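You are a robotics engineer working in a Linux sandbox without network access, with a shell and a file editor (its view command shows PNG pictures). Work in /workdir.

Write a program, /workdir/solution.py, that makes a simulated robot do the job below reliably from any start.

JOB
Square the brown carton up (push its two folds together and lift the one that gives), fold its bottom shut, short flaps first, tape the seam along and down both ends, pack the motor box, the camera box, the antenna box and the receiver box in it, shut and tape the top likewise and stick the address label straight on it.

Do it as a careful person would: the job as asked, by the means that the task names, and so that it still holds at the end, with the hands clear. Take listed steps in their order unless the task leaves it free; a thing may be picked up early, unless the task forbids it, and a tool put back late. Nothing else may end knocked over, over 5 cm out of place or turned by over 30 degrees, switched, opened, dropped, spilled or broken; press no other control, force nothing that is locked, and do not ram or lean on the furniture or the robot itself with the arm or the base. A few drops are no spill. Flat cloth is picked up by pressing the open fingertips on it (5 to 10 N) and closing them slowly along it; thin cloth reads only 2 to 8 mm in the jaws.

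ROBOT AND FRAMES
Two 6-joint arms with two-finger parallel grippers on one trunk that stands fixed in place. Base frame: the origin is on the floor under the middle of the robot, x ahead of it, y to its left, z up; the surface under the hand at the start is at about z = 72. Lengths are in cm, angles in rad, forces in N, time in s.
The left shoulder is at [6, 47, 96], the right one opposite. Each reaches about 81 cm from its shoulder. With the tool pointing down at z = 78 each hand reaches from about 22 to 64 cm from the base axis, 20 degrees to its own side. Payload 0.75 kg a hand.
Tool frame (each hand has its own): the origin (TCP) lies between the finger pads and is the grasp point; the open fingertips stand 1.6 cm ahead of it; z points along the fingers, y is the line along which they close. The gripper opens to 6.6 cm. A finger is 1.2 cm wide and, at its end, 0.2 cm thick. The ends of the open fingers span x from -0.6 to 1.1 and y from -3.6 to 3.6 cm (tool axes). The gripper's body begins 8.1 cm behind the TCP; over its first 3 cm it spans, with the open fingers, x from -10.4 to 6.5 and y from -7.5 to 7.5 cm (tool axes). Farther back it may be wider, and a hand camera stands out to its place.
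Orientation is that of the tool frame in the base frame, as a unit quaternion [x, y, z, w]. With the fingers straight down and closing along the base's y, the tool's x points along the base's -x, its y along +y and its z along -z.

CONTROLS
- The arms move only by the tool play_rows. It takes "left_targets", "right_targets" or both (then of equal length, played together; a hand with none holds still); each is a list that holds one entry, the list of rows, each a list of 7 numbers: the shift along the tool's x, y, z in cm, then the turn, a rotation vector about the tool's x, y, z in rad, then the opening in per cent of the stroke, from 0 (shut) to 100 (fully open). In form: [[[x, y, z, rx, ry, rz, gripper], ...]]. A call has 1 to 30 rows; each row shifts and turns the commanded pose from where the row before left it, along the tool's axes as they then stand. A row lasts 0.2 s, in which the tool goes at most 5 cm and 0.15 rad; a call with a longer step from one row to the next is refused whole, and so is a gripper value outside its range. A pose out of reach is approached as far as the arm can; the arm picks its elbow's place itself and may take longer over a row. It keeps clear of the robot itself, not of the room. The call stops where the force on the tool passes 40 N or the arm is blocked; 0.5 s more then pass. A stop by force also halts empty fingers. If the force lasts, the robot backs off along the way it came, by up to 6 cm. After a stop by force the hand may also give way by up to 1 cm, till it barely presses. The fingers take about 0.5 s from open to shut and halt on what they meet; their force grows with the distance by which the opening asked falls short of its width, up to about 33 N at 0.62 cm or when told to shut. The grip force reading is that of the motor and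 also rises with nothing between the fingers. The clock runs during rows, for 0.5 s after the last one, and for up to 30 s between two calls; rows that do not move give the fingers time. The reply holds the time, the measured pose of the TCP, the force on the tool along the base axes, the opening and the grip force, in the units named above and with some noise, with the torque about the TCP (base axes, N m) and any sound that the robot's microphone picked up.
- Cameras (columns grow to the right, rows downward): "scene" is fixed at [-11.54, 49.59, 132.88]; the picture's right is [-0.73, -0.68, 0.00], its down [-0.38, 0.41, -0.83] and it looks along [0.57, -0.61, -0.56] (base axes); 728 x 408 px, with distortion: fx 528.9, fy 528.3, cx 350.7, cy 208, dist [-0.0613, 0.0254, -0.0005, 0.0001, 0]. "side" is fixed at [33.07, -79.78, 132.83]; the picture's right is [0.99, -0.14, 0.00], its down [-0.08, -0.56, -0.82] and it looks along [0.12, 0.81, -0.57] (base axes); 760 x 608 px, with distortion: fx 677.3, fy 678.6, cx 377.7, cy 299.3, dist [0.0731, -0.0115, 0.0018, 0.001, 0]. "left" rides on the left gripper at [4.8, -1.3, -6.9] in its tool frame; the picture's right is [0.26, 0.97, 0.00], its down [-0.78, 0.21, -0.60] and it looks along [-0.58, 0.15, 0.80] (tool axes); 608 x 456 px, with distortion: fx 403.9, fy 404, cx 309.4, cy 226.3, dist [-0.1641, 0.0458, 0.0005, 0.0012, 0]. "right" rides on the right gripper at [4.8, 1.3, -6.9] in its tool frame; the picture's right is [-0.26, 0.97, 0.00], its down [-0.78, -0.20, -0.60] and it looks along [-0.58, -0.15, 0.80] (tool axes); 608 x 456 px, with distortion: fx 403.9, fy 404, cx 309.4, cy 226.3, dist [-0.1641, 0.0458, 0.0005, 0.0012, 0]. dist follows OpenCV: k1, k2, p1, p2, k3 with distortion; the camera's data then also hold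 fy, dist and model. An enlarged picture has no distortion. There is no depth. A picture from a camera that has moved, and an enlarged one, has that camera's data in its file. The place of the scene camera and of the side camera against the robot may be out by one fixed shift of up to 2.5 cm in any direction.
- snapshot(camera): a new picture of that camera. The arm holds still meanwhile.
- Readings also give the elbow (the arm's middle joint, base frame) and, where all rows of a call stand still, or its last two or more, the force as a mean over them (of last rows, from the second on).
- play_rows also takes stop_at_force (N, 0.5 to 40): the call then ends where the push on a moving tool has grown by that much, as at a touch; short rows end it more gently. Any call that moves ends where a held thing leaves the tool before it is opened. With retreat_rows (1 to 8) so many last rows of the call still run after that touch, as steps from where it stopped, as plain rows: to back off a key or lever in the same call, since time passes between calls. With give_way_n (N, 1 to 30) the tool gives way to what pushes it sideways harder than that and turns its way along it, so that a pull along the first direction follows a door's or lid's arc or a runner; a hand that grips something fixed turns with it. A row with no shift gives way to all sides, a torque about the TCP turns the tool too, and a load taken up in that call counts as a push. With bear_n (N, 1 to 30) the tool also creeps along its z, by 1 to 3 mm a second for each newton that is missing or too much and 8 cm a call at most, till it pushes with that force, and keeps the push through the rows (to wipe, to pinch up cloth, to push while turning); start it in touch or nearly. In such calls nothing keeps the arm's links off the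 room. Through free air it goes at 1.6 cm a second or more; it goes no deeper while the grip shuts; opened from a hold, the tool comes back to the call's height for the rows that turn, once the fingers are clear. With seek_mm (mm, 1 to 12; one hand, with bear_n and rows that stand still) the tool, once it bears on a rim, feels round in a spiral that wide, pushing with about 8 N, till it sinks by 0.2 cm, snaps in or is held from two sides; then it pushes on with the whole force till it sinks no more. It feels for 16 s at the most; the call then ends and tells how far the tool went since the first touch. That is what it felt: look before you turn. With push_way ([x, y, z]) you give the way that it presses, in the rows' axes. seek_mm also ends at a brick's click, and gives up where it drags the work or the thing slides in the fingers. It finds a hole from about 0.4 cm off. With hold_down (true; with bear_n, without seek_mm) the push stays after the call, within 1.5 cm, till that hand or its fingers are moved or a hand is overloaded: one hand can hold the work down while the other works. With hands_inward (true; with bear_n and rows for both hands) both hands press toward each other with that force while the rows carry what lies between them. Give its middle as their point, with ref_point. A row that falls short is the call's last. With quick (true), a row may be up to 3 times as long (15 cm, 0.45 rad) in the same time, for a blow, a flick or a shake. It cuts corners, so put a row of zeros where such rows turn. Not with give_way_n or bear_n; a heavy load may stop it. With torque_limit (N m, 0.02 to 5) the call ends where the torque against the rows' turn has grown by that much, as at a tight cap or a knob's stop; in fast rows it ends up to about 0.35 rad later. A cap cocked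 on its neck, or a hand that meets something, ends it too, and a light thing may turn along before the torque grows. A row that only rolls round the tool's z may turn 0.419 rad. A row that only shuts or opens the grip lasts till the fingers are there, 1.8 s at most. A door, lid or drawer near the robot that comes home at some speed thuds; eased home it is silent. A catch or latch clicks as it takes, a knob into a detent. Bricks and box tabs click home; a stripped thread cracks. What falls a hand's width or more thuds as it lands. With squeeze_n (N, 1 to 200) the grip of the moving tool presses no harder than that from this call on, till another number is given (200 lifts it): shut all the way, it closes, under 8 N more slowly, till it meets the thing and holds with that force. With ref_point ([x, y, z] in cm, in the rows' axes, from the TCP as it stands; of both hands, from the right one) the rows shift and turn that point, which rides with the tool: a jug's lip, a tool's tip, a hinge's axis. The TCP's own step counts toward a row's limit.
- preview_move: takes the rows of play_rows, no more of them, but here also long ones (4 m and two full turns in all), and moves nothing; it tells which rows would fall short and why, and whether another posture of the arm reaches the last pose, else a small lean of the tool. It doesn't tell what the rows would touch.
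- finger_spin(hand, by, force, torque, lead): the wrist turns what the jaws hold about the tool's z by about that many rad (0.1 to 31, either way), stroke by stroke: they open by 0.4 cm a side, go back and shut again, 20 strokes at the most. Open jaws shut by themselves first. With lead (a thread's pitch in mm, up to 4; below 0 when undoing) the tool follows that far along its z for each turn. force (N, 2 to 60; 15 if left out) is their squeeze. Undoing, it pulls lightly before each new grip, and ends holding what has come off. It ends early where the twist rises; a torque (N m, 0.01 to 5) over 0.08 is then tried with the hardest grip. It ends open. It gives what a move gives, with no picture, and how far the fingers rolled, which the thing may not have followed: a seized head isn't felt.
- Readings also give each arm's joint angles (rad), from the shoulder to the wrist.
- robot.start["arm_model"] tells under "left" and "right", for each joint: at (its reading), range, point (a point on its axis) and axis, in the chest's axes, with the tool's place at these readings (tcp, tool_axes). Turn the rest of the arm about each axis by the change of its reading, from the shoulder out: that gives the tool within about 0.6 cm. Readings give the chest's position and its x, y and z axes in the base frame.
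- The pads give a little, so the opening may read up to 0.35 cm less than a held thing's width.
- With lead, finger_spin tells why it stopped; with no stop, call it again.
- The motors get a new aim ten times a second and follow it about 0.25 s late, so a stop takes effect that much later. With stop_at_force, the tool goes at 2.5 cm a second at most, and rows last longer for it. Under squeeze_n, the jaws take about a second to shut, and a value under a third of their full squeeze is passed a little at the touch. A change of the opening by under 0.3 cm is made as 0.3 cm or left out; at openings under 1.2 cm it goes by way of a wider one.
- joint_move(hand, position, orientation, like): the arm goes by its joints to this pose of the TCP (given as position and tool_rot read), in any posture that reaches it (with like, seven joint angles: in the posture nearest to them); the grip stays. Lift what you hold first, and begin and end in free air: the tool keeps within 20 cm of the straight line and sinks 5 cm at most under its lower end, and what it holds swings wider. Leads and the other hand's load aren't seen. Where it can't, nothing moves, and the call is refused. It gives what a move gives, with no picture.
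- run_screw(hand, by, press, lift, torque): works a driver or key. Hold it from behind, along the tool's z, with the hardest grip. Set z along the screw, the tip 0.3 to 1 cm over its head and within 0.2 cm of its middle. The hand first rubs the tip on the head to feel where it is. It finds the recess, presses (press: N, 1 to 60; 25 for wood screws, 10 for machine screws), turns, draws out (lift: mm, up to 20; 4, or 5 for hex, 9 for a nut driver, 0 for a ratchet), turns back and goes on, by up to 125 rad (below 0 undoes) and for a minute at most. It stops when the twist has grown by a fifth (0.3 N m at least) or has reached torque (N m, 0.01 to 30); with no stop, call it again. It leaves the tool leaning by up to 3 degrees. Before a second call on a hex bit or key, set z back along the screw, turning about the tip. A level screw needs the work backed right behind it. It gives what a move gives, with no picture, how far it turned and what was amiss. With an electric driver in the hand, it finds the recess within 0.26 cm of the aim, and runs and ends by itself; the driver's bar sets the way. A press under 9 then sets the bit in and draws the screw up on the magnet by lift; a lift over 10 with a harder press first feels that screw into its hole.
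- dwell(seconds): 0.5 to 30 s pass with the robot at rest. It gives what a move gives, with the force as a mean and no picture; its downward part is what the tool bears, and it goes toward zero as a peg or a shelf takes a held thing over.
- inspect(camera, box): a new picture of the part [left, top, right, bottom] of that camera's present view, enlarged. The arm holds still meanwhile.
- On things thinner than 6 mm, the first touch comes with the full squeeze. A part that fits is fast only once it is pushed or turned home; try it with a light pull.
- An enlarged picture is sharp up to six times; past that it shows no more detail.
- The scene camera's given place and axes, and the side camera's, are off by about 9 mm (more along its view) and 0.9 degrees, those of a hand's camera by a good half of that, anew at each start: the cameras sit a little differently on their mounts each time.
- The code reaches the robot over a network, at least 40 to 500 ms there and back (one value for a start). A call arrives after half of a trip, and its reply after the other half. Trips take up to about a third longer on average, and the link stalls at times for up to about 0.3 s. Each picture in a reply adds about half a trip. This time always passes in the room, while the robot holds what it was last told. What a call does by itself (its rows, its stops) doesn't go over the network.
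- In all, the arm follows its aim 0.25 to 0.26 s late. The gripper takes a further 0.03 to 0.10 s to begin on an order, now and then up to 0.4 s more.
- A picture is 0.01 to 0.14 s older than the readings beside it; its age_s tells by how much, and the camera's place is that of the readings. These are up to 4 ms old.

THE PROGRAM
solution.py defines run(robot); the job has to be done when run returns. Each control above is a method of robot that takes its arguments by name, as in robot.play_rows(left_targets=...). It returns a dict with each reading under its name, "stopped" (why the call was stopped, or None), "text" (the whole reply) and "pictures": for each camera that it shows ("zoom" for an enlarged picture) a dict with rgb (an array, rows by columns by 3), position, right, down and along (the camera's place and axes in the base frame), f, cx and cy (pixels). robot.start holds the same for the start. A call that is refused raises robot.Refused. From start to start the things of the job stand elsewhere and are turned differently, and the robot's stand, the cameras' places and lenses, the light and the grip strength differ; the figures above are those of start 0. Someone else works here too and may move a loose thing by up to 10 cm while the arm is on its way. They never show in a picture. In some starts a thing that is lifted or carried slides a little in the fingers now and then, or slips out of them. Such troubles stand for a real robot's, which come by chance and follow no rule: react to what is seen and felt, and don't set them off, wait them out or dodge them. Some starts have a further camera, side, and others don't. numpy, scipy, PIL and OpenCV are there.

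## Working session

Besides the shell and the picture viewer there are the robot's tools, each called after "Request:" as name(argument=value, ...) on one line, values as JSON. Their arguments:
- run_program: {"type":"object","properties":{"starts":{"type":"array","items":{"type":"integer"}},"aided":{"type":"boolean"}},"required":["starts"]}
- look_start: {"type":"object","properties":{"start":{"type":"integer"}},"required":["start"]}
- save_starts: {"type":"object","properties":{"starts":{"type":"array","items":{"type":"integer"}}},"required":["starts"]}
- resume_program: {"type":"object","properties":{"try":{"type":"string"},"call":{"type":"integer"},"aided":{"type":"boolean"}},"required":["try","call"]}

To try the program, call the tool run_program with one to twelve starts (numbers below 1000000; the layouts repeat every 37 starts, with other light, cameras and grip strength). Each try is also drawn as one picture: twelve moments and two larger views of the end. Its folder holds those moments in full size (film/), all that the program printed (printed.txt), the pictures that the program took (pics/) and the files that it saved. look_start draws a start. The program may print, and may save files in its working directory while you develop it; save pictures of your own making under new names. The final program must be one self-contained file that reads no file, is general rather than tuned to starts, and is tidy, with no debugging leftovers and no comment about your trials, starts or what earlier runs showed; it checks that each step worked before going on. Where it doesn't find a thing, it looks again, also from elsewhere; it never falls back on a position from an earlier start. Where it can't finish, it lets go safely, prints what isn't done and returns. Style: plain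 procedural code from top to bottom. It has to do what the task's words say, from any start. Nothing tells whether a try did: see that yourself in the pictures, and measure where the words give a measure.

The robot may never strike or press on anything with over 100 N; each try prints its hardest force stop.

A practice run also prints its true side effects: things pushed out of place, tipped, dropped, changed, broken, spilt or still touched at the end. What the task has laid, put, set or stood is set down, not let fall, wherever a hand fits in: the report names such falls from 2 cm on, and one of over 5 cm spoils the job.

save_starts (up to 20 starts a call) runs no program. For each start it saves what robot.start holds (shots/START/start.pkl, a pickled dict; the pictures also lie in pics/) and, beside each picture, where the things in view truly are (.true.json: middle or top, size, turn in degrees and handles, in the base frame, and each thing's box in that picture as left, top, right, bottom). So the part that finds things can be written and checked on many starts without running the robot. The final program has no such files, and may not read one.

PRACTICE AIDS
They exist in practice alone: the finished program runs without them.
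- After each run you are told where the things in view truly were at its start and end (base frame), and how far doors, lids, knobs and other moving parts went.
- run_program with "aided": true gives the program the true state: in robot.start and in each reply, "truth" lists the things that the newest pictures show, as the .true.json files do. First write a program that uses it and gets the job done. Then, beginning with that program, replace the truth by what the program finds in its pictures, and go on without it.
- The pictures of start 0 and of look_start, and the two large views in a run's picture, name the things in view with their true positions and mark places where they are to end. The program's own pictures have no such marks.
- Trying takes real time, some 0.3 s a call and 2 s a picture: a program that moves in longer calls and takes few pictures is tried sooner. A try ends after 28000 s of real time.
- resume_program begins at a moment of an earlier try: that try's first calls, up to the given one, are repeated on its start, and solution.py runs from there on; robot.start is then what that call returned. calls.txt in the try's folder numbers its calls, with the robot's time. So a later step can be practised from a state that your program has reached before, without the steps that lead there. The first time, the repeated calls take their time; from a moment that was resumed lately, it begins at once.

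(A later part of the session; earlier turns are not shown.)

```bash
cd /workdir && cat src/8_flaps.py src/9_tape.py && cat dev/m6.py dev/t14.py dev/mock.py dev/harness.py
```

```text
# ---------------------------------------------------------------- the flaps

def flap_axes(outward, angle):
    """The way along a flap from its hinge and the normal of its outer face."""
    return Z * cos(angle) - outward * sin(angle), outward * cos(angle) + Z * sin(angle)


def spring(stiffness, angle, lever):
    """The force with which a flap that is folded for the first time pushes back."""
    return stiffness * np.radians(0.425 * abs(angle) + 5.4) / lever


def short_flap_stage(middle, u, angle, off=0.0, rise=0.0):
    """Each hand's inner finger on a short flap; past the level, the outer finger closes on the wall and pinches the fold."""
    v, stage = np.cross(Z, u), {}
    opening = OPEN if angle <= 90 else np.clip(4.8 * sin(angle) - 0.3 * cos(angle) + np.interp(angle, (100, 125), (1.6, 0.3)), 1.2, OPEN)
    force = spring(50, angle, 4.8) if angle > -5 and not off else 0
    for hand in HANDS:
        along, normal = flap_axes(SIDE[hand] * u, angle)
        tip = middle + SIDE[hand] * (11.2 + opening / 2) * u + 3.5 * v + (5.25 + rise) * Z + 4.8 * along + (0.3 + off) * normal
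        stage[hand] = at(tip, frame(v * sin(25) - Z * cos(25), -u), opening, -force * (normal if angle < 90 else Z * sin(angle)))
    return stage


def fold_short_flaps():
    """Fold both short flaps right in, so that they spring back to about level."""
    middle, u = centre_carton(*FLAPS)
    stage = partial(short_flap_stage, middle, u)
    reach(stage(-20, 2, 2))
    move(stage(-20, 1))
    settle(*HANDS)
    move(*[stage(angle) for angle in range(-17, 169, 5)], *[{hand: at(*target[:2], 0, NONE) for hand, target in stage(175).items()}] * 4)
    move(*[{hand: at(opening=4.6, push=NONE) for hand in HANDS}] * 3)
    move(stage(100, 1), stage(60, 3), stage(60, 3, 8), speed=1.5)
    set_carton(left=95, right=95)


def long_flap_point(top, outward, angle, off=0.0):
    """Where a fingertip bears on a long flap, and the force that folds it there; `top` is a point of the seam."""
    along, normal = flap_axes(outward, angle)
    lever = np.interp(angle, (55, 90), (5.8, 4.8))
    moment = np.interp(angle - min(JOB["carton"]["far" if outward[0] > 0 else "near"], 0), (-5, 10, 90), (0, 22, 33))
    return top + 7.65 * outward + lever * along + (0.3 + off) * normal, -moment / lever * normal * (not off)


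def far_flap_target(top, u, angle, off=0.0):
    """The right hand's shut fingertips on the far flap; they end nearly upright, so that they grip the card."""
    v, lean = np.cross(Z, u), np.interp(angle, (40, 90), (26, 12))
    tip, push = long_flap_point(top, v, angle, off)
    return at(tip, frame(-u * sin(lean) - 0.1 * v - Z * cos(lean), -u), 0, push)


def near_flap_target(top, u, angle, opening, aside=0.0, push=NONE):
    """The left hand astride the near flap; `aside` is how far the middle of the hand stands toward the seam."""
    v = np.cross(Z, u)
    return at(long_flap_point(top, -v, angle, -0.3)[0] + aside * v, frame(u - Z, -v), opening, push)


def lift_off(hand, by):
    tip = aim(hand)[0]
    move({hand: at(tip + 0.5 * Z, push=NONE)}, {hand: at(tip + by)}, speed=2)


def fold_long_flaps(top, u):
    """Fold each long flap down while the other hand holds the carton against the push; they spring back about half way."""
    v, near, far = np.cross(Z, u), JOB["carton"]["near"], JOB["carton"]["far"] - 5
    left, right = top - 3 * u, top + u
    hold, start = near_flap_target(left, u, near, OPEN), far_flap_target(right, u, far, 1.5)
    reach({"left": at(*above(*hold[:2], 8), OPEN), "right": at(*above(start[0] + 2 * Z, start[1], 4), 0)})
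    move({"left": hold, "right": start}, speed=1.5)
    settle(*HANDS, within=0.3)
    move(*[{"left": near_flap_target(left, u, near * k, OPEN * k)} for k in (0.8, 0.6, 0.4, 0.2, 0, 0)])
    targets = [far_flap_target(right, u, angle) for angle in np.arange(90, far, -5)[::-1]]
    move(*[{"right": target, "left": at(push=-(target[3] @ v) * v)} for target in targets], {"right": at(push=-14 * Z)},
         *[{"left": near_flap_target(left, u, min(near, 0) * k, OPEN * k, k)} for k in (0.3, 0.6, 1)])
    pushes = [(angle, long_flap_point(left, -v, angle)[1]) for angle in np.arange(90, min(near, 0) - 6, -5)[::-1]]
    move(*[{"left": near_flap_target(left - u, u, angle, OPEN, 3.1 + 0.2 * sin(angle), push), "right": at(push=-14 * Z - 0.8 * (push @ v) * v)}
           for angle, push in pushes], {"left": at(push=-15 * Z)}, speed=2)
    lift_off("right", 8 * Z + 5 * u)
    lift_off("left", 8 * Z)
    set_carton(near=50, far=50)


def hold_flaps(top, u):
    """Press both long flaps down near the left end, with one of the left hand's fingers on each."""
    tool, point = frame(u - Z, -np.cross(Z, u)), top - 8 * u
    reach({"left": at(point + 9 * Z, tool, OPEN)})
    go("left", point + 5 * Z)
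    settle("left")
    move({"left": at(point + 3 * Z, push=-3 * Z)}, *[{"left": at(point + 0.2 * Z, opening=5, push=-16 * Z)}] * 2, speed=0.7)
    set_carton(near=90, far=90)
    if not -1.3 < (pose("left")[0] - top)[2] < 1.2:
        raise Trouble("the long flaps do not lie flat")
# ---------------------------------------------------------------- taping

GRASP, NOSE, ROLLER = vec(-6.8, -1.6, -0.5), vec(15.4, -1.6, -2.4), vec(14.4, -5.05, 0)
PAD = 1.1


def locate_gun():
    middle = JOB["gun"][0]
    return locate("tape gun", lambda views, radius: find_gun(views, middle, radius), ["right"], middle, 36)


def gun_arc(place, angle, share=1.0):
    """The hand on the handle while the gun stands on its nose at an angle; the gun swivels between the pads."""
    origin, axes = place[0], turn(Z, place[1])
    tool = axes @ turn(Y, -np.interp(angle, (0, 80), (0, 35))) @ frame(-Z, Y)
    return origin + axes @ (NOSE + share * turn(Y, angle) @ (GRASP - NOSE)), tool


def hung_gun(swivel, slide):
    """The gun's origin and axes in the tool's axes; at a swivel of 0 it is in line with the fingers."""
    axes = turn(Y, swivel) @ np.column_stack([Z, Y, -X])
    return vec(0.2, 0, -PAD) - axes @ (GRASP + vec(slide, 0, PAD)), axes


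def note_gun(swivel, slide):
    origin, axes = hung_gun(swivel, slide)
    load = np.vstack([middle + skin(-half, half, 2) @ axes.T for middle, _, half in gun_parts(origin, axes)])
    ARM["right"].update(load=load, point=origin + axes @ ROLLER)
    JOB["hung"] = swivel, slide


def take_gun():
    """Take the gun by its handle and lift it till it hangs from the fingers."""
    views = locate_gun()
    tip, tool = gun_arc(JOB["gun"], 0)
    reach({"right": at(tip + 7 * Z, tool, 4.5)})
    seen = JOB["gun"][0]
    if not find_gun(views + [picture("right")], seen, 3) or norm(JOB["gun"][0] - seen) > 2:
        raise Trouble("the tape gun is no longer where it was")
    tip, tool = gun_arc(JOB["gun"], 0)
    go("right", tip + 3.5 * Z, tool)
    settle("right")
    go("right", tip, speed=1.2)
    grip("right", 0, 4)
    check_gun()
    note_gun(-11, 0)
    del WORLD["gun"]
    move(*[{"right": at(*gun_arc(JOB["gun"], angle))} for angle in range(10, 81, 10)], speed=1.5)
    tip, tool = aim("right")
    go("right", tip + 6 * Z - 8 * heading(JOB["gun"][1]), speed=1.5)
    go("right", tool=frame(-Z, tool[:, 1]))
    check_gun()


def measure_gun():
    """See by its roll of tape how the gun hangs between the fingers."""
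    check_gun()
    ARM["right"]["load"] = None
    view, (tip, tool) = picture("right"), pose("right")
    view["hidden"] |= cv2.resize(cv2.dilate((tint(view, "red") > 0).astype(np.uint8), np.ones((3, 3), np.uint8)), view["hidden"].shape[::-1]) > 0

    def model(swivel, slide):
        origin, axes = hung_gun(swivel, slide)
        return gun_layers(tip + tool @ origin, tool @ axes)[1:]

    hung, quality = fit([view], model, [(-12, 0), (0, 0)], (3, 0.5))
    print('   hung', hung, quality)
    note_gun(hung[0] if quality > 0.5 else -11, 0)
    if quality <= 0.5:
        raise Trouble("the tape gun does not hang as it should")


def check_gun():
    if not 1.5 < width("right") < 3:
        raise Trouble("the right hand does not hold the tape gun")


def lay_gun_down():
    """Stand the gun on its nose where it came from and lower its handle."""
    home = JOB["gun home"]
    tip, tool = gun_arc(home, 85)
    back = -heading(home[1])
    reach({"right": at(tip + 6 * Z + 8 * back, frame(-Z, tool[:, 1]))})
    move({"right": at(tip + 3 * Z, tool)}, speed=1.5)
    move(*[{"right": at(*gun_arc(home, angle, 0.985))} for angle in (85, 75, 60, 45, 30, 15, 0)], speed=1.3)
    ARM["right"].update(load=None, point=NONE)
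    grip("right", 4.5)
    shift("right", 8 * Z)
    JOB["gun"], WORLD["gun"] = home, gun_parts(home[0], turn(Z, home[1]))


def roller_pose(point, u, lean):
    """The right hand's pose that puts the middle of the roller at a point, with the gun leaning along u."""
    axes = turn(np.cross(Z, u), lean) @ np.column_stack([-Z, -u, np.cross(Z, u)])
    tool = axes @ hung_gun(*JOB["hung"])[1].T
    return point - tool @ ARM["right"]["point"], tool


def run_tape(top, u):
    """Roll tape from the middle of the seam over the right end and down it, and cut it off."""
    def roller(along, rise, lean, push=NONE):
        return {"right": at(*roller_pose(top + along * u + rise * Z, u, lean), push=push)}

    reach(roller(24, 5, 10)); see('beside')
    measure_gun()
    move(roller(6, 5, 25), roller(-2, 3, 25))
    settle("right"); see('above')
    move(*[roller(-2, 0.6, 25, -4 * Z)] * 2, speed=0.5); see('down')
    tip, tool = pose("right")
    note_gun(JOB["hung"][0], ((top - tip - tool @ ARM["right"]["point"])[2] + 1.2) / cos(25)); print('  slide',JOB['hung'])
    move(roller(-2, 1.2, 25, -7 * Z))
    move(roller(9, 1.2, 33, -7 * Z), speed=0.8); see('edge')
    move(roller(11, 1.1, 38, -3 * Z), speed=0.8, swing=0.06); see('c1')
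    move(roller(12.4, 0.2, 46), speed=0.8, swing=0.06); see('c2')
    move(roller(12.6, -1.8, 60), speed=0.8, swing=0.06); see('c3')
    move(roller(12.5, -2.2, 62, -5 * u), speed=0.8, swing=0.06); see('c4')
    move(roller(12.5, -6, 66, -6 * u), speed=0.6); see('tab')
    move(*[roller(12.5 + out, -6, lean, -3 * u) for out, lean in ((0, 50), (0.05, 40), (0.5, 30))], speed=1.2, swing=0.06); see('lean')
    move(roller(22, -6, 30), speed=0.8); see('off')
    move(roller(22, 3, 20))
def main(robot):
    restore(robot,'080_start0/ck_laid.pkl'); swap_ends(); middle,u=centre_carton(); angles(); checkpoint('turned'); top=middle+5.5*Z
    hold_flaps(top,u); take_gun(); run_tape(top,u); lift_off('left',5*Z); lay_gun_down(); checkpoint('bottom')
    turn_over(); spy(); angles(); checkpoint('flipped'); locate_carton(*FLAPS)
from ld import *
c=pickle.load(open('/workdir/runs/080_start0/ck_laid.pkl','rb')); ARM.update(c['ARM']); WORLD.update(c['WORLD']); JOB.update(c['JOB'])
for z in (87.6,80.5):
 for bench in (vec(37,-8,z),vec(39,-12,z),vec(41,-17,z)):
  print(bench)
  for tilt in (32,40,50,58):
    out=[]
    for h in HANDS:
        r=[]
        for skew,d in ((1,48),(1,55),(1,80),(1,110),(1,135),(1,158),(-1,48),(-1,80),(-1,125),(-1,158)):
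            e=[]
            for back in(0,3):
                q=inverse(h,*corner_hold(bench,d-34.6*skew,skew,tilt,back)[h][:2]); e.append(-9 if q is None else ease(h,q))
            r.append(min(e))
        out.append(' '.join('%5.2f'%x for x in r))
    print(tilt,' | '.join(out))
#!/usr/bin/env python3
"kinematic dry run of solution.py: mock.py START [ck.pkl]"
import sys,os,runpy,pickle,json,glob,copy,numpy as np
from scipy.spatial.transform import Rotation as Rot
sys.path.insert(0,'/workdir/dev'); import lib1 as L
s=sys.argv[1]; os.makedirs('/tmp/mock',exist_ok=True); os.chdir('/tmp/mock')
class Refused(Exception): pass
class Robot:
    Refused=Refused
    def __init__(s_):
        s_.start=pickle.load(open(f'/workdir/shots/{s}/start.pkl','rb'))
        s_.r={k:v for k,v in s_.start.items() if k not in('pictures','truth')}; s_.r['pictures']={}; s_.r['text']=''; s_.n=0
        if len(sys.argv)>2: s_.r=pickle.load(open('/workdir/runs/'+sys.argv[2],'rb'))['reply']; s_.r.pop('truth',0)
        s_.P={h:L.read_pose(h,s_.r) for h in L.HANDS}
    def play_rows(s_,**kw):
        r=s_.r=copy.deepcopy(s_.r); s_.n+=1; r['stopped']=None
        for h in L.HANDS:
            rows=kw.get(h+'_targets')
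            if not rows: continue
            p,R=s_.P[h]; q=L.joints(h,r); assert len(rows[0])<=30
            for x in rows[0]:
                x=np.array(x); assert np.linalg.norm(x[:3])<=5 and np.linalg.norm(x[3:6])<=0.15,x
                p=p+R@x[:3]; R=R@Rot.from_rotvec(x[3:6]).as_matrix(); q2=L.ik(h,p,R,q)
                if q2 is None: print('MOCK: out of reach',h,p); continue
                if np.abs(q2-q).max()>0.45: print('MOCK: joint jump',h,q,q2)
                q=q2
            s_.P[h]=(p,R); r[h+'_position']=list(p); r[h+'_tool_rot']=list(Rot.from_matrix(R).as_quat()); r[h+'_joint angles']=list(np.insert(q,2,0)); r[h+'_width']=x[6]*.066
            n=len(rows[0])
        r['time_s']=round(r['time_s']+0.2*n+0.7,1); return r
    def snapshot(s_,camera): return dict(text='',stopped=None,pictures={camera:s_.start['pictures'].get(camera)})
    def dwell(s_,seconds): return s_.r
R=Robot(); runpy.run_path('/workdir/solution.py')['run'](R); print('MOCK OK',R.n,'calls',R.r['time_s'],'s')


# ================= development harness
import pickle, time, traceback
np.set_printoptions(precision=2,suppress=True,linewidth=200)
DEV=dict(T={},n=0,views=[],fresh={},t0=time.time())
def _note(r):
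    DEV['fresh']={t['name']:t for t in r.get('truth') or []}
    for n,t in DEV['fresh'].items(): DEV['T'][n]=dict(t,at=r.get('time_s',LINK.get('reply',{}).get('time_s',0)))
class Spy:
    def __init__(s,robot): s.robot=robot; s.start=robot.start; s.Refused=robot.Refused; _note(robot.start)
    def __getattr__(s,name):
        f=getattr(s.robot,name)
        def g(**k):
            DEV['n']+=1; r=f(**k); _note(r)
            for l in r.get('text','').split('\n'):
                if l.startswith('heard'): print('     ',r.get('time_s'),l[:90])
            if r.get('stopped'): print('     ',r['time_s'],'STOP',r['stopped'])
            return r
        return g
_picture=picture
def picture(hand):
    v=_picture(hand)
    d={k:x for k,x in v.items() if k in('hand','lens','read','eye','axes','arms')}
    d.update(jpg=cv2.imencode('.png',v['rgb'])[1],hid=np.packbits(v['hidden']),truth=dict(DEV['T']),fresh=list(DEV['fresh']),t=LINK['reply']['time_s'],n=DEV['n'],
             q={h:read_joints(h) for h in HANDS},w={h:width(h) for h in HANDS},ARM={h:dict(ARM[h]) for h in HANDS},WORLD=dict(WORLD),tag=DEV.get('tag'),job={k:x for k,x in JOB.items()})
    pickle.dump(d,open('view_%04d.pkl'%DEV['n'],'wb'))
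    return v
def checkpoint(name):
    pickle.dump(dict(ARM=ARM,WORLD=WORLD,JOB=JOB,reply={k:v for k,v in LINK['reply'].items() if k!='pictures'},n=DEV['n'],T=DEV['T']),open(f'ck_{name}.pkl','wb'))
    print(f'CHECKPOINT {name} call {DEV["n"]} t={LINK["reply"]["time_s"]} real={time.time()-DEV["t0"]:.0f}')
def restore(robot,path):
    c=pickle.load(open('/workdir/runs/'+path,'rb')); ARM.update(c['ARM']); WORLD.update(c['WORLD']); JOB.update(c['JOB']); DEV.update(n=c['n'],T=c['T'])
    LINK.update(robot=Spy(robot),reply=c['reply'],heard=[]); k=JOB.get('carton',{})
    if 'short' in k: k.update(left=k['short'],right=k.pop('short'),near=k['long'],far=k.pop('long'))
def show(tag,*hs):
    r=LINK['reply']
    for h in hs or HANDS:
        p=pose(h)[0]; print(f"   {tag} t={r['time_s']} {h[0]} p={p.round(1)} p-aim={p-aim(h)[0]} lag={(lag(h)*1000).round().astype(int)} F={np.round(r[h+'_contact_force'])} w={width(h)}")
def spy(cam='scene'):
    LINK['robot'].snapshot(camera=cam)
def angles():
    T=DEV['T']; ab={'left':'L','right':'R','front':'F','back':'B','bottom':'b','top':'t','wall':'W','flap':''}; now=LINK['reply']['time_s']
    c=T.get('brown carton',{})
    print('   carton',c.get('centre'),c.get('yaw'),c.get('tilt'),' '.join(''.join(ab[w] for w in n.split()[2:])+('=%g' if t['at']>=now-0.5 else '~%g')%t['now'] for n,t in sorted(T.items()) if 'now' in t and n.startswith('brown')))
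def now(): return LINK['reply']['time_s']
def _watch(fn,key,truth,period,off=lambda t:0,dyaw=0):
    f=globals()[fn]
    def g(*a):
        t0=time.process_time(); ok=f(*a); k=key or a[0]; t=DEV['T'].get(truth or k)
        if not ok: print('    ',now(),fn,k,'NOT FOUND q=%.2f'%DEV.get('q',9))
        elif t: print('    ',now(),k,'err',(JOB[k][0]-t['centre']-off(t))[:2].round(1),'yaw %.1f'%wrap(JOB[k][1]-t['yaw']-dyaw,90 if k=='motor box' else period),'q=%.2f'%DEV.get('q',9),'cpu %.1f'%(time.process_time()-t0),'' if (truth or k) in DEV['fresh'] else '(old)')
        return ok
    globals()[fn]=g
_fit=fit
def fit(*a,**k):
    r=_fit(*a,**k); DEV['q']=r[1]; return r
_watch('find_box',None,None,180); _watch('find_flat_carton','flat carton','brown carton',360,lambda t:7.6*heading(t['yaw']))
_watch('find_label','label','address label',360,dyaw=90); _watch('find_gun','gun','red tape gun',360)
_fc=find_carton
def find_carton(*a):
    t0=time.process_time(); ok=_fc(*a); c=JOB['carton']; t=DEV['T'].get('brown carton'); m,ax=carton_frame(c); e=''
    if t and 'brown carton' in DEV['fresh']:
        fronts=[m+sg*(BREADTH/2-0.18)*(ax@heading(c['shear'])) for sg in(1,-1)]; e=min((f-t['centre'] for f in fronts),key=norm).round(1); e=f"err {e} yaw {wrap(c['yaw']-t['yaw'],180):.1f}"
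    print('    ',now(),'carton','' if ok else 'NOT FOUND',' '.join('%s %.1f'%(k,c[k]) for k in('x','y','yaw')),*('%s%.0f'%(k[0].upper(),c[k]) for k in a[0]),e,'q=%.2f cpu %.1f'%(DEV['q'],time.process_time()-t0)); return ok
def run(robot):
    try: main(robot)
    except Exception: traceback.print_exc(file=__import__('sys').stdout)
    print('END t',LINK['reply']['time_s'],'calls',DEV['n'],'real %.0f'%(time.time()-DEV['t0']))
if __import__('os').getcwd()=='/tmp/mock':
    def locate(name,find,hands,point,far,line=None):
        postures={hand: ARM[hand]["q"] if hand in hands or busy(hand) else REST for hand in HANDS}
        for hand in hands:
            q,eye=viewpoint(hand,point,far,postures[OTHER[hand]],[],line)
            if q is None: print('MOCK: no viewpoint',name,hand)
            else: postures[hand]=q
        travel({hand: (q, OPEN) for hand, q in postures.items() if not busy(hand)})
        if name=='carton' and JOB.get('carton',{}).get('shear',0)>80: set_carton(shear=90)
        return []
    def settle(*a,**k): pass
    def learn(hand): pass
    def spy(cam=0): pass
    def angles(): pass
    def check_hold(*a): pass
def true_carton():
    t=DEV['T']['brown carton']; c=JOB['carton']; m,ax=carton_frame(c); yaw=c['yaw']+wrap(t['yaw']-c['yaw'],180); u=heading(yaw); v=np.cross(Z,u)
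    return min((np.array(t['centre'])+sg*7.65*v for sg in(1,-1)),key=lambda p:norm(p-m)),u,v
def see(tag):
    spy(); t=DEV['T']['red tape gun']; c=np.array(t['centre']); d=c-t['handles'][0]; M,u,v=true_carton(); tip,tool=pose('right')
    if 'hung' in JOB and ARM['right']['load'] is not None:
        w=-tool[:,0]; w=unit(w*(1,1,0)); e=np.cross(w,Z); lean=np.degrees(np.arctan2(-d@e,-d[2]))-10.6; P=c+turn(w,lean)@(-14.4*Z+5.05*e)+w*(d@w)*14.4/9.4
        r=P-M-5.5*Z; print('  %s t=%s roller uvz'%(tag,now()),vec(r@u,r@v,r[2]).round(1),'lean %.0f'%lean,'in tool',((P-tip)@tool).round(1),'model',ARM['right']['point'].round(1),'swivel %.1f'%np.degrees(np.arcsin(d@w/9.4)),'F',np.round(LINK['reply']['right_contact_force']),'w',width('right'),'M',M.round(1),'%.0f'%bearing(u),'' if 'red tape gun' in DEV['fresh'] else 'OLD')
    else: print('  ',tag,'gun',t['centre'],t['yaw'],t.get('tilt'))
def tapes():
    for n,t in DEV['T'].items():
        if 'tape' in n and n!='red tape gun': print('   TAPE',{k:x for k,x in t.items() if k!='box'})
if __import__('os').getcwd()=='/tmp/mock':
    def find_gun(*a): return True
    def find_box(*a): return True
    def find_label(*a): return True
    def picture(h): return None
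    def measure_gun(): note_gun(-9,0)
    def check_gun(): pass
    def see(t): pass
    def pose(hand): return aim(hand)
def log():
    if __import__('os').getcwd()=='/tmp/mock': return
    spy(); M,u,v=true_carton(); print('   M',M,'yaw %.0f'%bearing(u),'tilt',DEV['T']['brown carton']['tilt'],*[f"{h[0]} uvz={((pose(h)[0]-M)@np.column_stack([u,v,Z])).round(1)} err={(pose(h)[0]-aim(h)[0]).round(1)}" for h in HANDS])
```

```bash
cd /workdir && cat src/3_things.py src/4_find.py src/5_boxes.py
```

```text
# ---------------------------------------------------------------- the things

BOXES = {"motor box": ("blue box", (5.2, 5.2, 4.0)), "camera box": ("yellow box", (5.6, 4.4, 3.6)),
         "antenna box": ("green box", (9.2, 3.8, 2.8)), "receiver box": ("red box", (6.6, 4.4, 2.4))}
LENGTH, BREADTH, HEIGHT, CARD = 22.74, 15.66, 10.1, 0.36
SHORT_FLAP, LONG_FLAP = 6.84, 7.6
FLAPS = ("near", "right", "far", "left")
UNFOLDED = dict.fromkeys((*FLAPS, "under"), 0)
LABEL_HEIGHT, GUN_HEIGHT = 79.5, 74.9
CIRCLE = np.array([heading(angle) for angle in range(0, 360, 20)])


def placed(x, y, z, yaw, parts):
    """Blocks given as (middle, size) in a thing's own axes, put in the base frame."""
    axes = turn(Z, yaw)
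    return [block(vec(x, y, z) + axes @ middle, axes, size) for middle, size in parts]


def find_box(name, views, middle, radius):
    """Look for a box within a radius of a point on the surface that it stands on."""
    colour, size = BOXES[name]

    def parts(x, y, yaw):
        return placed(x, y, middle[2], yaw, [(Z * size[2] / 2, size)])

    guess = spot(views, middle[2] + size[2] - 0.5, [(colour, 0, 0, *size[:2], 1), (colour, 0, 0, size[0] + 5, size[1] + 5, -1)],
                 middle, radius, range(0, 180, 10))
    guesses = [guess + (0, 0, more) for more in (0, 45, 90, 135)]
    found, quality = fit(views, lambda *x: [(colour, [corners(part) for part in parts(*x)])], guesses, (0.6, 0.6, 10), 0.3)
    if quality < 0.2 or not in_view(views, parts(*found)):
        return False
    WORLD[name], JOB[name] = parts(*found), (vec(*found[:2], middle[2]), found[2])
    return True


def flat_carton(x, y, yaw):
    return placed(x, y, TABLE, yaw, [((0, 0, 0.45), (36.3, HEIGHT, 0.9)), ((-3.7, 0, 0.2), (28.9, HEIGHT + 2 * SHORT_FLAP, 0.4)),
                                     ((-7.4, 0, 0.2), (21.5, HEIGHT + 2 * LONG_FLAP, 0.4)),
                                     ((7.4, 0, 1.1), (21.5, HEIGHT + 2 * LONG_FLAP, 0.4))])


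def find_flat_carton(views, middle, radius):
    guess = spot(views, TABLE + 0.7, [("brown", 0, 0, 36, 25, 1), ("brown", 0, 0, 42, 31, -0.5)], middle, radius, range(-160, -19, 5))
    found, quality = fit(views, lambda *x: [("brown", [corners(part) for part in flat_carton(*x)])], guess, (1, 1, 3))
    if quality < 0.75 or not in_view(views, flat_carton(*found)):
        return False
    WORLD["carton"], JOB["flat carton"] = flat_carton(*found), (vec(*found[:2], TABLE), found[2])
    return True


def carton_frame(carton):
    """The middle of the carton and its axes: along the seam, across it, and toward the flaps that are worked on."""
    u, place = heading(carton["yaw"]), vec(carton["x"], carton["y"], TABLE)
    if carton["lying"]:
        return place + BREADTH / 2 * (cos(carton["shear"]) * u + sin(carton["shear"]) * Z), np.column_stack([u, Z, np.cross(u, Z)])
    return place + Z * (HEIGHT / 2 + (0.45 if carton["under"] else LONG_FLAP)), turn(Z, carton["yaw"])


def carton_faces(carton):
    """The walls and flaps as quadrangles; a flap's angle is 0 in line with its wall and 90 when shut."""
    slant = heading(carton["shear"]) * BREADTH / 2
    folds = [X * LENGTH / 2 * a + slant * b for a, b in ((-1, -1), (1, -1), (1, 1), (-1, 1), (-1, -1))]
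    faces = []
    for a, b, depth, flap in zip(folds, folds[1:], (LONG_FLAP, SHORT_FLAP) * 2, FLAPS):
        along = unit(b - a)
        inward = vec(-along[1], along[0], 0)
        faces.append([a - Z * HEIGHT / 2, b - Z * HEIGHT / 2, b + Z * HEIGHT / 2, a + Z * HEIGHT / 2])
        for way, angle in ((Z, carton[flap]), (-Z, carton["under"])):
            hinge = way * (HEIGHT / 2 + 0.4 * max(sin(angle), 0))
            rim = hinge + depth * (way * cos(angle) + inward * sin(angle))
            faces.append([a + 0.5 * along + hinge, b - 0.5 * along + hinge, b - 0.5 * along + rim, a + 0.5 * along + rim])
    middle, axes = carton_frame(carton)
    return middle + np.array(faces) @ axes.T


def set_carton(**changes):
    """Note what is known of the carton, and keep the arms clear of it."""
    carton = JOB["carton"] = {**JOB.get("carton", {}), **changes}
    axes = turn(Z, carton["yaw"])
    local = carton_faces(carton).reshape(-1, 3) @ axes
    WORLD["carton"] = [block(axes @ (local.min(0) + local.max(0)) / 2, axes, np.ptp(local, axis=0))]


def find_carton(free, views, radius):
    """Fit the squared carton's place, and the angles named in `free`, to the pictures."""
    names = [name for name in ("x", "y", "yaw", *free) if name not in FLAPS]
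    carton, steps = dict(JOB["carton"]), (1.5, 1.5, 5, 12)[:len(names)]

    def model(*values, **changes):
        faces = carton_faces({**carton, **dict(zip(names, values)), **changes})
        return [("carton", [*faces, faces[::3].reshape(-1, 3)])]

    guess = vec(*[carton[name] for name in names])
    around = [guess + np.pad((*heading(way)[:2] * radius * 0.6, yaw), (0, len(names) - 3)) for way in (0, 90, 180, 270) for yaw in (-30, 30)]
    for guesses in (guess, around):
        found, quality = fit(views, model, guesses, steps)
        flaps = [flap for flap in FLAPS if flap in free]
        for flap in flaps * 2:
            expected = JOB["carton"][flap]
            carton[flap] = max(expected + np.arange(-180, 181, 6), key=lambda angle: -1e9 if not -95 < angle < 100 else
                               agreement(views, model(*found, **{flap: angle}))[0] - 2 * abs(angle - expected))
            found, quality = fit(views, model, found, np.divide(steps, 2)) if flap == flaps[-1] else (found, quality)
        if quality > 0.85:
            set_carton(**{**carton, **dict(zip(names, found))})
            return in_view(views, WORLD["carton"])
    return False


def find_label(views, middle, radius):
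    """Look for the label on its feeder; its yaw points toward the feeder."""
    def parts(x, y, yaw):
        return placed(x, y, LABEL_HEIGHT, yaw, [((0, 0, 0), (9, 6, 0.05)), ((4.15, 0, -3.75), (10.9, 11.7, 7.5))])

    patches = [("white", 1.5, 0, 6, 6, 1.5), ("dark", 7.2, 0, 5, 11.5, 1), ("dark", 2, 4.5, 6, 2.6, 0.5), ("dark", 2, -4.5, 6, 2.6, 0.5)]
    guess = spot(views, LABEL_HEIGHT, patches, middle, radius, range(-50, 51, 5))
    found, quality = fit(views, lambda *x: [(colour, [corners(part)]) for colour, part in zip(("white", "dark"), parts(*x))],
                         guess, (0.6, 0.6, 4))
    if quality < 0.45 or not in_view(views, parts(*found)[:1]):
        return False
    WORLD["label"], WORLD["feeder"] = parts(*found)[:1], placed(*found[:2], LABEL_HEIGHT, found[2], [((3.8, 0, -3.75), (12, 11.8, 7.5))])
    JOB["label"] = vec(*found[:2], LABEL_HEIGHT), found[2]
    return True


def gun_layers(origin, axes):
    """The tape gun's coloured parts, seen from the side of its red hub; its x runs from the handle to the roller."""
    def drum(radius, low, high):
        return origin + np.vstack([vec(3.85, 1, z) + radius * CIRCLE for z in (low, high)]) @ axes.T

    handle = corners(block(origin + axes @ vec(-8.55, -1.6, 0), axes, (12.6, 2.1, 3.4)))
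    return [("red", [drum(3.55, 2.4, 2.5), handle]), ("orange", [drum(5.4, -2.4, 2.4)])]


def gun_parts(origin, axes):
    parts = [((-8.5, -1.6, 0), (12.8, 2.2, 3.6)), ((3.85, 1, 0), (10.7, 6, 5.8)), ((3.85, 1, 0), (6, 10.7, 5.8)), ((11.4, -3.2, 0), (8.6, 6.1, 5.8))]
    return [block(origin + axes @ middle, axes, size) for middle, size in parts]


def find_gun(views, middle, radius):
    patches = [("red", 3.85, 1, 5, 5, 1), ("red", -8.5, -1.6, 12, 2, 1), ("orange", 3.85, 1, 11, 11, 1.5), ("red", -8.5, -1.6, 14, 7, -1)]
    guess = spot(views, TABLE + 5, patches, middle, radius, range(-60, 61, 5))
    (x, y, yaw), quality = fit(views, lambda x, y, yaw: gun_layers(vec(x, y, GUN_HEIGHT), turn(Z, yaw)), guess, (0.6, 0.6, 3), 0.2)
    parts = gun_parts(vec(x, y, GUN_HEIGHT), turn(Z, yaw))
    if quality < (0.4 if radius > 5 else 0.1) or not in_view(views, parts[:2]):
        return False
    WORLD["gun"], JOB["gun"] = parts, (vec(x, y, GUN_HEIGHT), yaw)
    return True


def find_leaflet(points):
    """The tall leaflet at the back, as a block behind the leaning plane that holds the most landmarks."""
    points = np.array([point for point in points if point[0] > 55 and abs(point[1] + 15) < 45 and gap(point[None]) > 1.8]).reshape(-1, 3)
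    planes = []
    for yaw in range(-40, 41, 2):
        depths = points @ turn(Z, yaw) @ turn(Y, 20) @ X
        planes += [(np.sum(np.abs(depths - depth) < 0.6), yaw, depth) for depth in depths[::10]]
    count, yaw, depth = max(planes, default=(0, 0, 0))
    if count < 40:
        return block((80, -15, TABLE), np.eye(3), (36, 70, 56))
    axes = turn(Z, yaw) @ turn(Y, 20)
    local = points @ axes
    left = np.percentile(local[np.abs(local[:, 0] - depth) < 0.6, 1], 95) + 3
    foot = (TABLE - depth * axes[2, 0]) / axes[2, 2]
    return block(axes @ vec(depth + 10, left - 23, foot + 13), axes, (20, 46, 32))


# ---------------------------------------------------------------- looking

SIGHT = {hand: frame(vec(-0.43, -0.12 * SIDE[hand], 0.9), Y) for hand in HANDS}
SURVEY = {
    "left": [(0.78, 0.15, 1.3, 0.42, 1.1, 1.03), (0.77, 0.53, 0.82, 0.11, 1.68, 0.44), (0.65, 0.6, 1.08, 0.06, 1.23, -0.9),
             (0.86, 0.19, 1.18, -0.58, 1.79, -1.64), (0.99, 0.34, 1.65, -1.13, 1.08, -0.97), (0.91, 0.19, 1.77, -0.53, 0.74, -0.89),
             (-0.03, 0.02, 1.83, 0.98, 1.67, 0.28), (-0.45, 0.14, 2.23, 1.61, 1.62, 0.32)],
    "right": [(0.82, 0.2, 1.48, -0.1, 1.56, 1.27), (0.21, 0.03, 1.75, 0.89, 1.37, 1.0), (-0.14, 0.06, 1.6, 1.15, 1.26, 1.27),
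              (-0.36, 0.51, 1.62, 1.42, 1.83, 0.97), (-0.44, 0.07, 1.52, 0.26, 2.0, -0.37), (0.16, 0.02, 2.07, 0.86, 1.04, -0.89),
              (0.74, 0.12, 1.47, -0.1, 1.21, -0.61), (0.64, 0.59, 0.84, 0.22, 1.54, -0.29)]}


def viewpoint(hand, point, far, around, used, line):
    """The nearest free posture from which a hand's camera sees a point, not close to the places used before.

    Where a line is given, the camera looks along it from its own end if it can.
    """
    options = []
    for slope, azimuth, roll in itertools.product((48, 60, 72), range(0, 360, 30), range(0, 360, 30)):
        eye = point + far * (cos(slope) * heading(azimuth) + sin(slope) * Z)
        tool = frame(point - eye, heading(roll + 15)) @ SIGHT[hand].T
        q = inverse(hand, eye - tool @ LENS[hand], tool)
        if q is not None and ease(hand, q) > 0.2 and abs(q[3]) < 2 and all(norm(eye - other) > far / 2 for other in used):
            askew = 0.01 * abs(slope - 60) if line is None else 0.05 * slope + 0.04 * abs(wrap(azimuth - bearing(SIDE[hand] * line)))
            options.append((effort(q, ARM[hand]["q"]) + askew, eye, q))
    other_arm = cKDTree(np.vstack(body(OTHER[hand], around, OPEN)))
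    for _, eye, q in sorted(options, key=lambda option: option[0]):
        sight = np.linspace(point, eye, 12)
        if (room(hand, q, OPEN) > 3 and other_arm.query(np.vstack(body(hand, q, OPEN) + [sight]))[0].min() > 5.5
                and gap(sight[2:], ("carton", "gun")) > 1):
            return q, eye
    return None, None


def locate(name, find, hands, point, far, line=None):
    """Look at a point with some hands' cameras till `find` makes out the thing, each time from elsewhere and farther off."""
    used, views = [], []
    for more in (0, 6, 14, 20):
        postures = {hand: ARM[hand]["q"] if hand in hands or busy(hand) else REST for hand in HANDS}
        ready = []
        for hand in hands:
            q, eye = viewpoint(hand, point, far + more, postures[OTHER[hand]], used, line)
            if q is not None:
                postures[hand], ready, used = q, ready + [hand], used + [eye]
        travel({hand: (q, OPEN) for hand, q in postures.items() if not busy(hand)})
        views = [view for view in views if view["hand"] not in ready] + [picture(hand) for hand in ready]
        if views and find(views, 12 + more):
            return views
    raise Trouble(f"the {name} is not to be seen")


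def look_round():
    """Calibrate the arms from pictures all round the table and find the things in them."""
    WORLD["unseen"] = [block((50, 0, TABLE), np.eye(3), (80, 200, 22)), block((80, 0, TABLE), np.eye(3), (36, 200, 56))]
    views = []
    for order in (1, -1):
        for postures in list(zip(*SURVEY.values()))[::order]:
            travel({hand: (np.array(q) - (0, 0.1 * (order < 0), 0, 0, 0, 0), OPEN) for hand, q in zip(HANDS, postures)})
            views += [picture(hand) for hand in HANDS]
        points = calibrate(views)
        if points is not None:
            break
    else:
        raise Trouble("the pictures do not show enough to calibrate the arms")
    searches = {"label": (find_label, "left", vec(55, 16, LABEL_HEIGHT), 22), "gun": (find_gun, "right", vec(50, -55, TABLE), 22),
                "flat carton": (find_flat_carton, "right", vec(44, -22, TABLE), 22)}
    searches.update({name: (partial(find_box, name), "left", vec(43, 12, TABLE), 32) for name in BOXES})
    for name, (find, hand, middle, radius) in searches.items():
        if not find(views, middle, radius):
            locate(name, lambda views, _: find(views, middle, radius), [hand], middle, 42)
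    del WORLD["unseen"]
    WORLD["leaflet"] = [find_leaflet(points)]


# ---------------------------------------------------------------- the boxes

PARKING = {"antenna box": (3.5, 4.8), "receiver box": (3.5, -4.8), "motor box": (13.5, 4.8), "camera box": (13.5, -4.8)}


def locate_box(name, hands):
    middle = JOB[name][0]
    hand = min(hands, key=lambda hand: norm(middle - shoulder(hand)) + 5 * SIDE[hand])
    return locate(name, lambda views, radius: find_box(name, views, middle, radius), [hand], middle + 2 * Z, 30)


def box_pose(place, tip, tool):
    """A pose given in the axes of a box that stands at a place (middle of its foot, yaw), put in the base frame."""
    middle, yaw = place
    return middle + turn(Z, yaw) @ tip, turn(Z, yaw) @ tool


def best_grasp(name, place):
    """The roomiest way to take a box from the table: (merit, hand, tip, tool, opening), in the axes of the box."""
    size = vec(*BOXES[name][1])
    options = []
    for across, skew, roll, tilt, slide, spare in itertools.product(
            (X, -X, Y, -Y), (0, -18, 18), (0, -13, 13), (0, -20, 20, -35, 35, -48, 48), (0, -1, 1), (2.4, 1.3)):
        closing, along = turn(Z, skew) @ across, np.cross(across, Z)
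        wide = abs(across @ size) / cos(skew) / cos(roll) + 2 * abs(sin(skew))
        if wide < 5.8:
            tool = turn(along, roll) @ frame(np.cross(closing, Z) * sin(tilt) - Z * cos(tilt), closing)
            opening = min(wide + spare, OPEN)
            tip = (Z * max(size[2] - 2.2, 0.95, 0.8 + opening / 2 * abs(sin(roll)))
                   + along * (slide * (abs(along @ size) / 2 - 1.4) + along @ tool[:, 2]))
            awkward = 0.01 * abs(tilt) + 0.25 * abs(slide) + 0.02 * abs(skew) + 0.04 * abs(roll)
            options.append((0.5 * (opening - wide) - awkward, tip, tool, opening))
    best = (-9.0, None, None, None, None)
    for (merit, tip, tool, opening), hand in itertools.product(sorted(options, key=lambda option: -option[0]), HANDS):
        if merit + 1.5 > best[0]:
            clear = clearance(hand, [above(*box_pose(place, tip, tool), rise) for rise in (0, 3, 6)], opening, (name, "carton"))
            if clear > 0.15:
                merit += min(clear, 1.5) - 0.1 * (box_pose(place, tip, tool)[1][:, 0] @ vec(1, 0, 1) > 0)
                best = max(best, (merit, hand, tip, tool, opening), key=lambda option: option[0])
    return best


def best_push(name):
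    """The push that brings a box to the best place for a grasp: (merit there, hand, tool, from, to)."""
    (middle, yaw), size = JOB[name], vec(*BOXES[name][1])
    points = middle + skin(size * (-0.5, -0.5, 0), size * (0.5, 0.5, 1)) @ turn(Z, yaw).T
    best = (-9.0, None, None, None, None)
    for way in map(heading, range(0, 360, 30)):
        if middle[0] + 6 * way[0] < min(middle[0], 38) or min(gap(points + k * way, (name, "table", "carton")) for k in (2, 4, 6)) < 0.8:
            continue
        rim = (size[:2] / 2 / (np.abs(way @ turn(Z, yaw))[:2] + 1e-6)).min()
        pushes = []
        for hand, tilt, azimuth, roll in itertools.product(HANDS, (10, 25, 38, 48), (-50, -25, 0, 25, 50), (0, 90, -90)):
            lean = bearing(middle - shoulder(hand)) + azimuth
            tool = frame(heading(lean) * sin(tilt) - Z * cos(tilt), heading(lean + 90 + roll))
            start = middle + Z - (rim + 1.5 + max(0, -way @ tool[:, 2]) * 1.5 * size[2]) * way
            poses = [above(start, tool, rise) for rise in (0, 3, 6)] + [(start + 4 * way, tool), (start + 7.5 * way, tool)]
            clear = clearance(hand, poses, 0, (name, "carton"))
            if clear > 0.8 and clearance(hand, poses[:2], 0, ("carton",)) > 0.3:
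                pushes.append((min(clear, 2) - 0.02 * tilt, hand, tool, start, start + 7.5 * way))
        if pushes:
            merit = best_grasp(name, (middle + 5 * way, yaw))[0] - 0.5 * (gap(points + 5 * way, set(WORLD) - {"carton"}) < 0.5)
            best = max(best, (merit, *max(pushes, key=lambda push: push[0])[1:]), key=lambda option: option[0])
    return best


def push_box(hand, tool, start, end):
    reach({hand: at(*above(start, tool, 6), 0)})
    go(hand, *above(start, tool, 1.5))
    settle(hand)
    move({hand: at(start)}, {hand: at(end)}, speed=1.2)
    move({hand: at(end + unit(start - end))}, {hand: at(*above(end + unit(start - end), tool, 6))})


def take_box(name, views, hand, tip, tool, opening):
    """Take a box by a grasp given in its axes and lift it clear."""
    size, (middle, yaw) = vec(*BOXES[name][1]), JOB[name]
    reach({hand: at(*above(*box_pose(JOB[name], tip, tool), 6), opening)})
    if not find_box(name, views + [picture(hand)], middle, 3) or norm(JOB[name][0] - middle) > 1.2:
        raise Trouble(f"the {name} is no longer where it was")
    JOB[name] = JOB[name][0], yaw + wrap(JOB[name][1] - yaw, 90 if size[0] == size[1] else 180)
    grasp = box_pose(JOB[name], tip, tool)
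    go(hand, *above(*grasp, 3))
    settle(hand)
    go(hand, *grasp, speed=1.2)
    grip(hand, 0, 4)
    check_hold(hand, name)
    ARM[hand]["load"] = (skin(size * (-0.5, -0.5, 0), size * (0.5, 0.5, 1)) - tip) @ tool
    del WORLD[name]
    go(hand, *above(*grasp, 6), speed=1.5)
    check_hold(hand, name)


def check_hold(hand, name):
    if width(hand) < 2:
        ARM[hand]["load"] = None
        raise Trouble(f"the {hand} hand does not hold the {name}")


def park_box(name):
    """Put a box on the robot's deck, out of the carton's way and in reach of the right hand."""
    for pushes in range(4):
        views = locate_box(name, HANDS)
        merit, hand, tip, tool, opening = best_grasp(name, JOB[name])
        better, *push = best_push(name) if merit < 1.6 and pushes < 3 else (merit,)
        if better < merit + 0.4:
            break
        push_box(*push)
    if hand is None:
        raise Trouble(f"no hand can get at the {name}")
    take_box(name, views, hand, tip, tool, opening)
    size, options = vec(*BOXES[name][1]), []
    for yaw in range(0, 360, 90 if size[0] == size[1] else 180):
        place = vec(*PARKING[name], DECK), yaw
        poses = [above(*box_pose(place, tip, tool), rise) for rise in (0, 6)]
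        if clearance(hand, poses, opening, ("deck",)) > 0.5:
            options.append((effort(inverse(hand, *poses[1]), ARM[hand]["q"]) + 3 * max(0, poses[1][1][0, 2]), yaw))
    JOB[name] = vec(*PARKING[name], DECK), min(options)[1]
    tip, tool = box_pose(JOB[name], tip, tool)
    reach({hand: at(tip + 6 * Z, tool)})
    go(hand, tip + 1.5 * Z)
    go(hand, tip - 0.1 * Z, speed=0.7)
    check_hold(hand, name)
    ARM[hand]["load"] = None
    grip(hand, opening)
    WORLD[name] = placed(*JOB[name][0], JOB[name][1], [(Z * size[2] / 2, size)])
    go(hand, *above(tip, tool, 6))


def park_boxes():
    while names := [name for name in BOXES if JOB[name][0][2] == TABLE]:
        park_box(max(names, key=lambda name: best_grasp(name, JOB[name])[0]))
```

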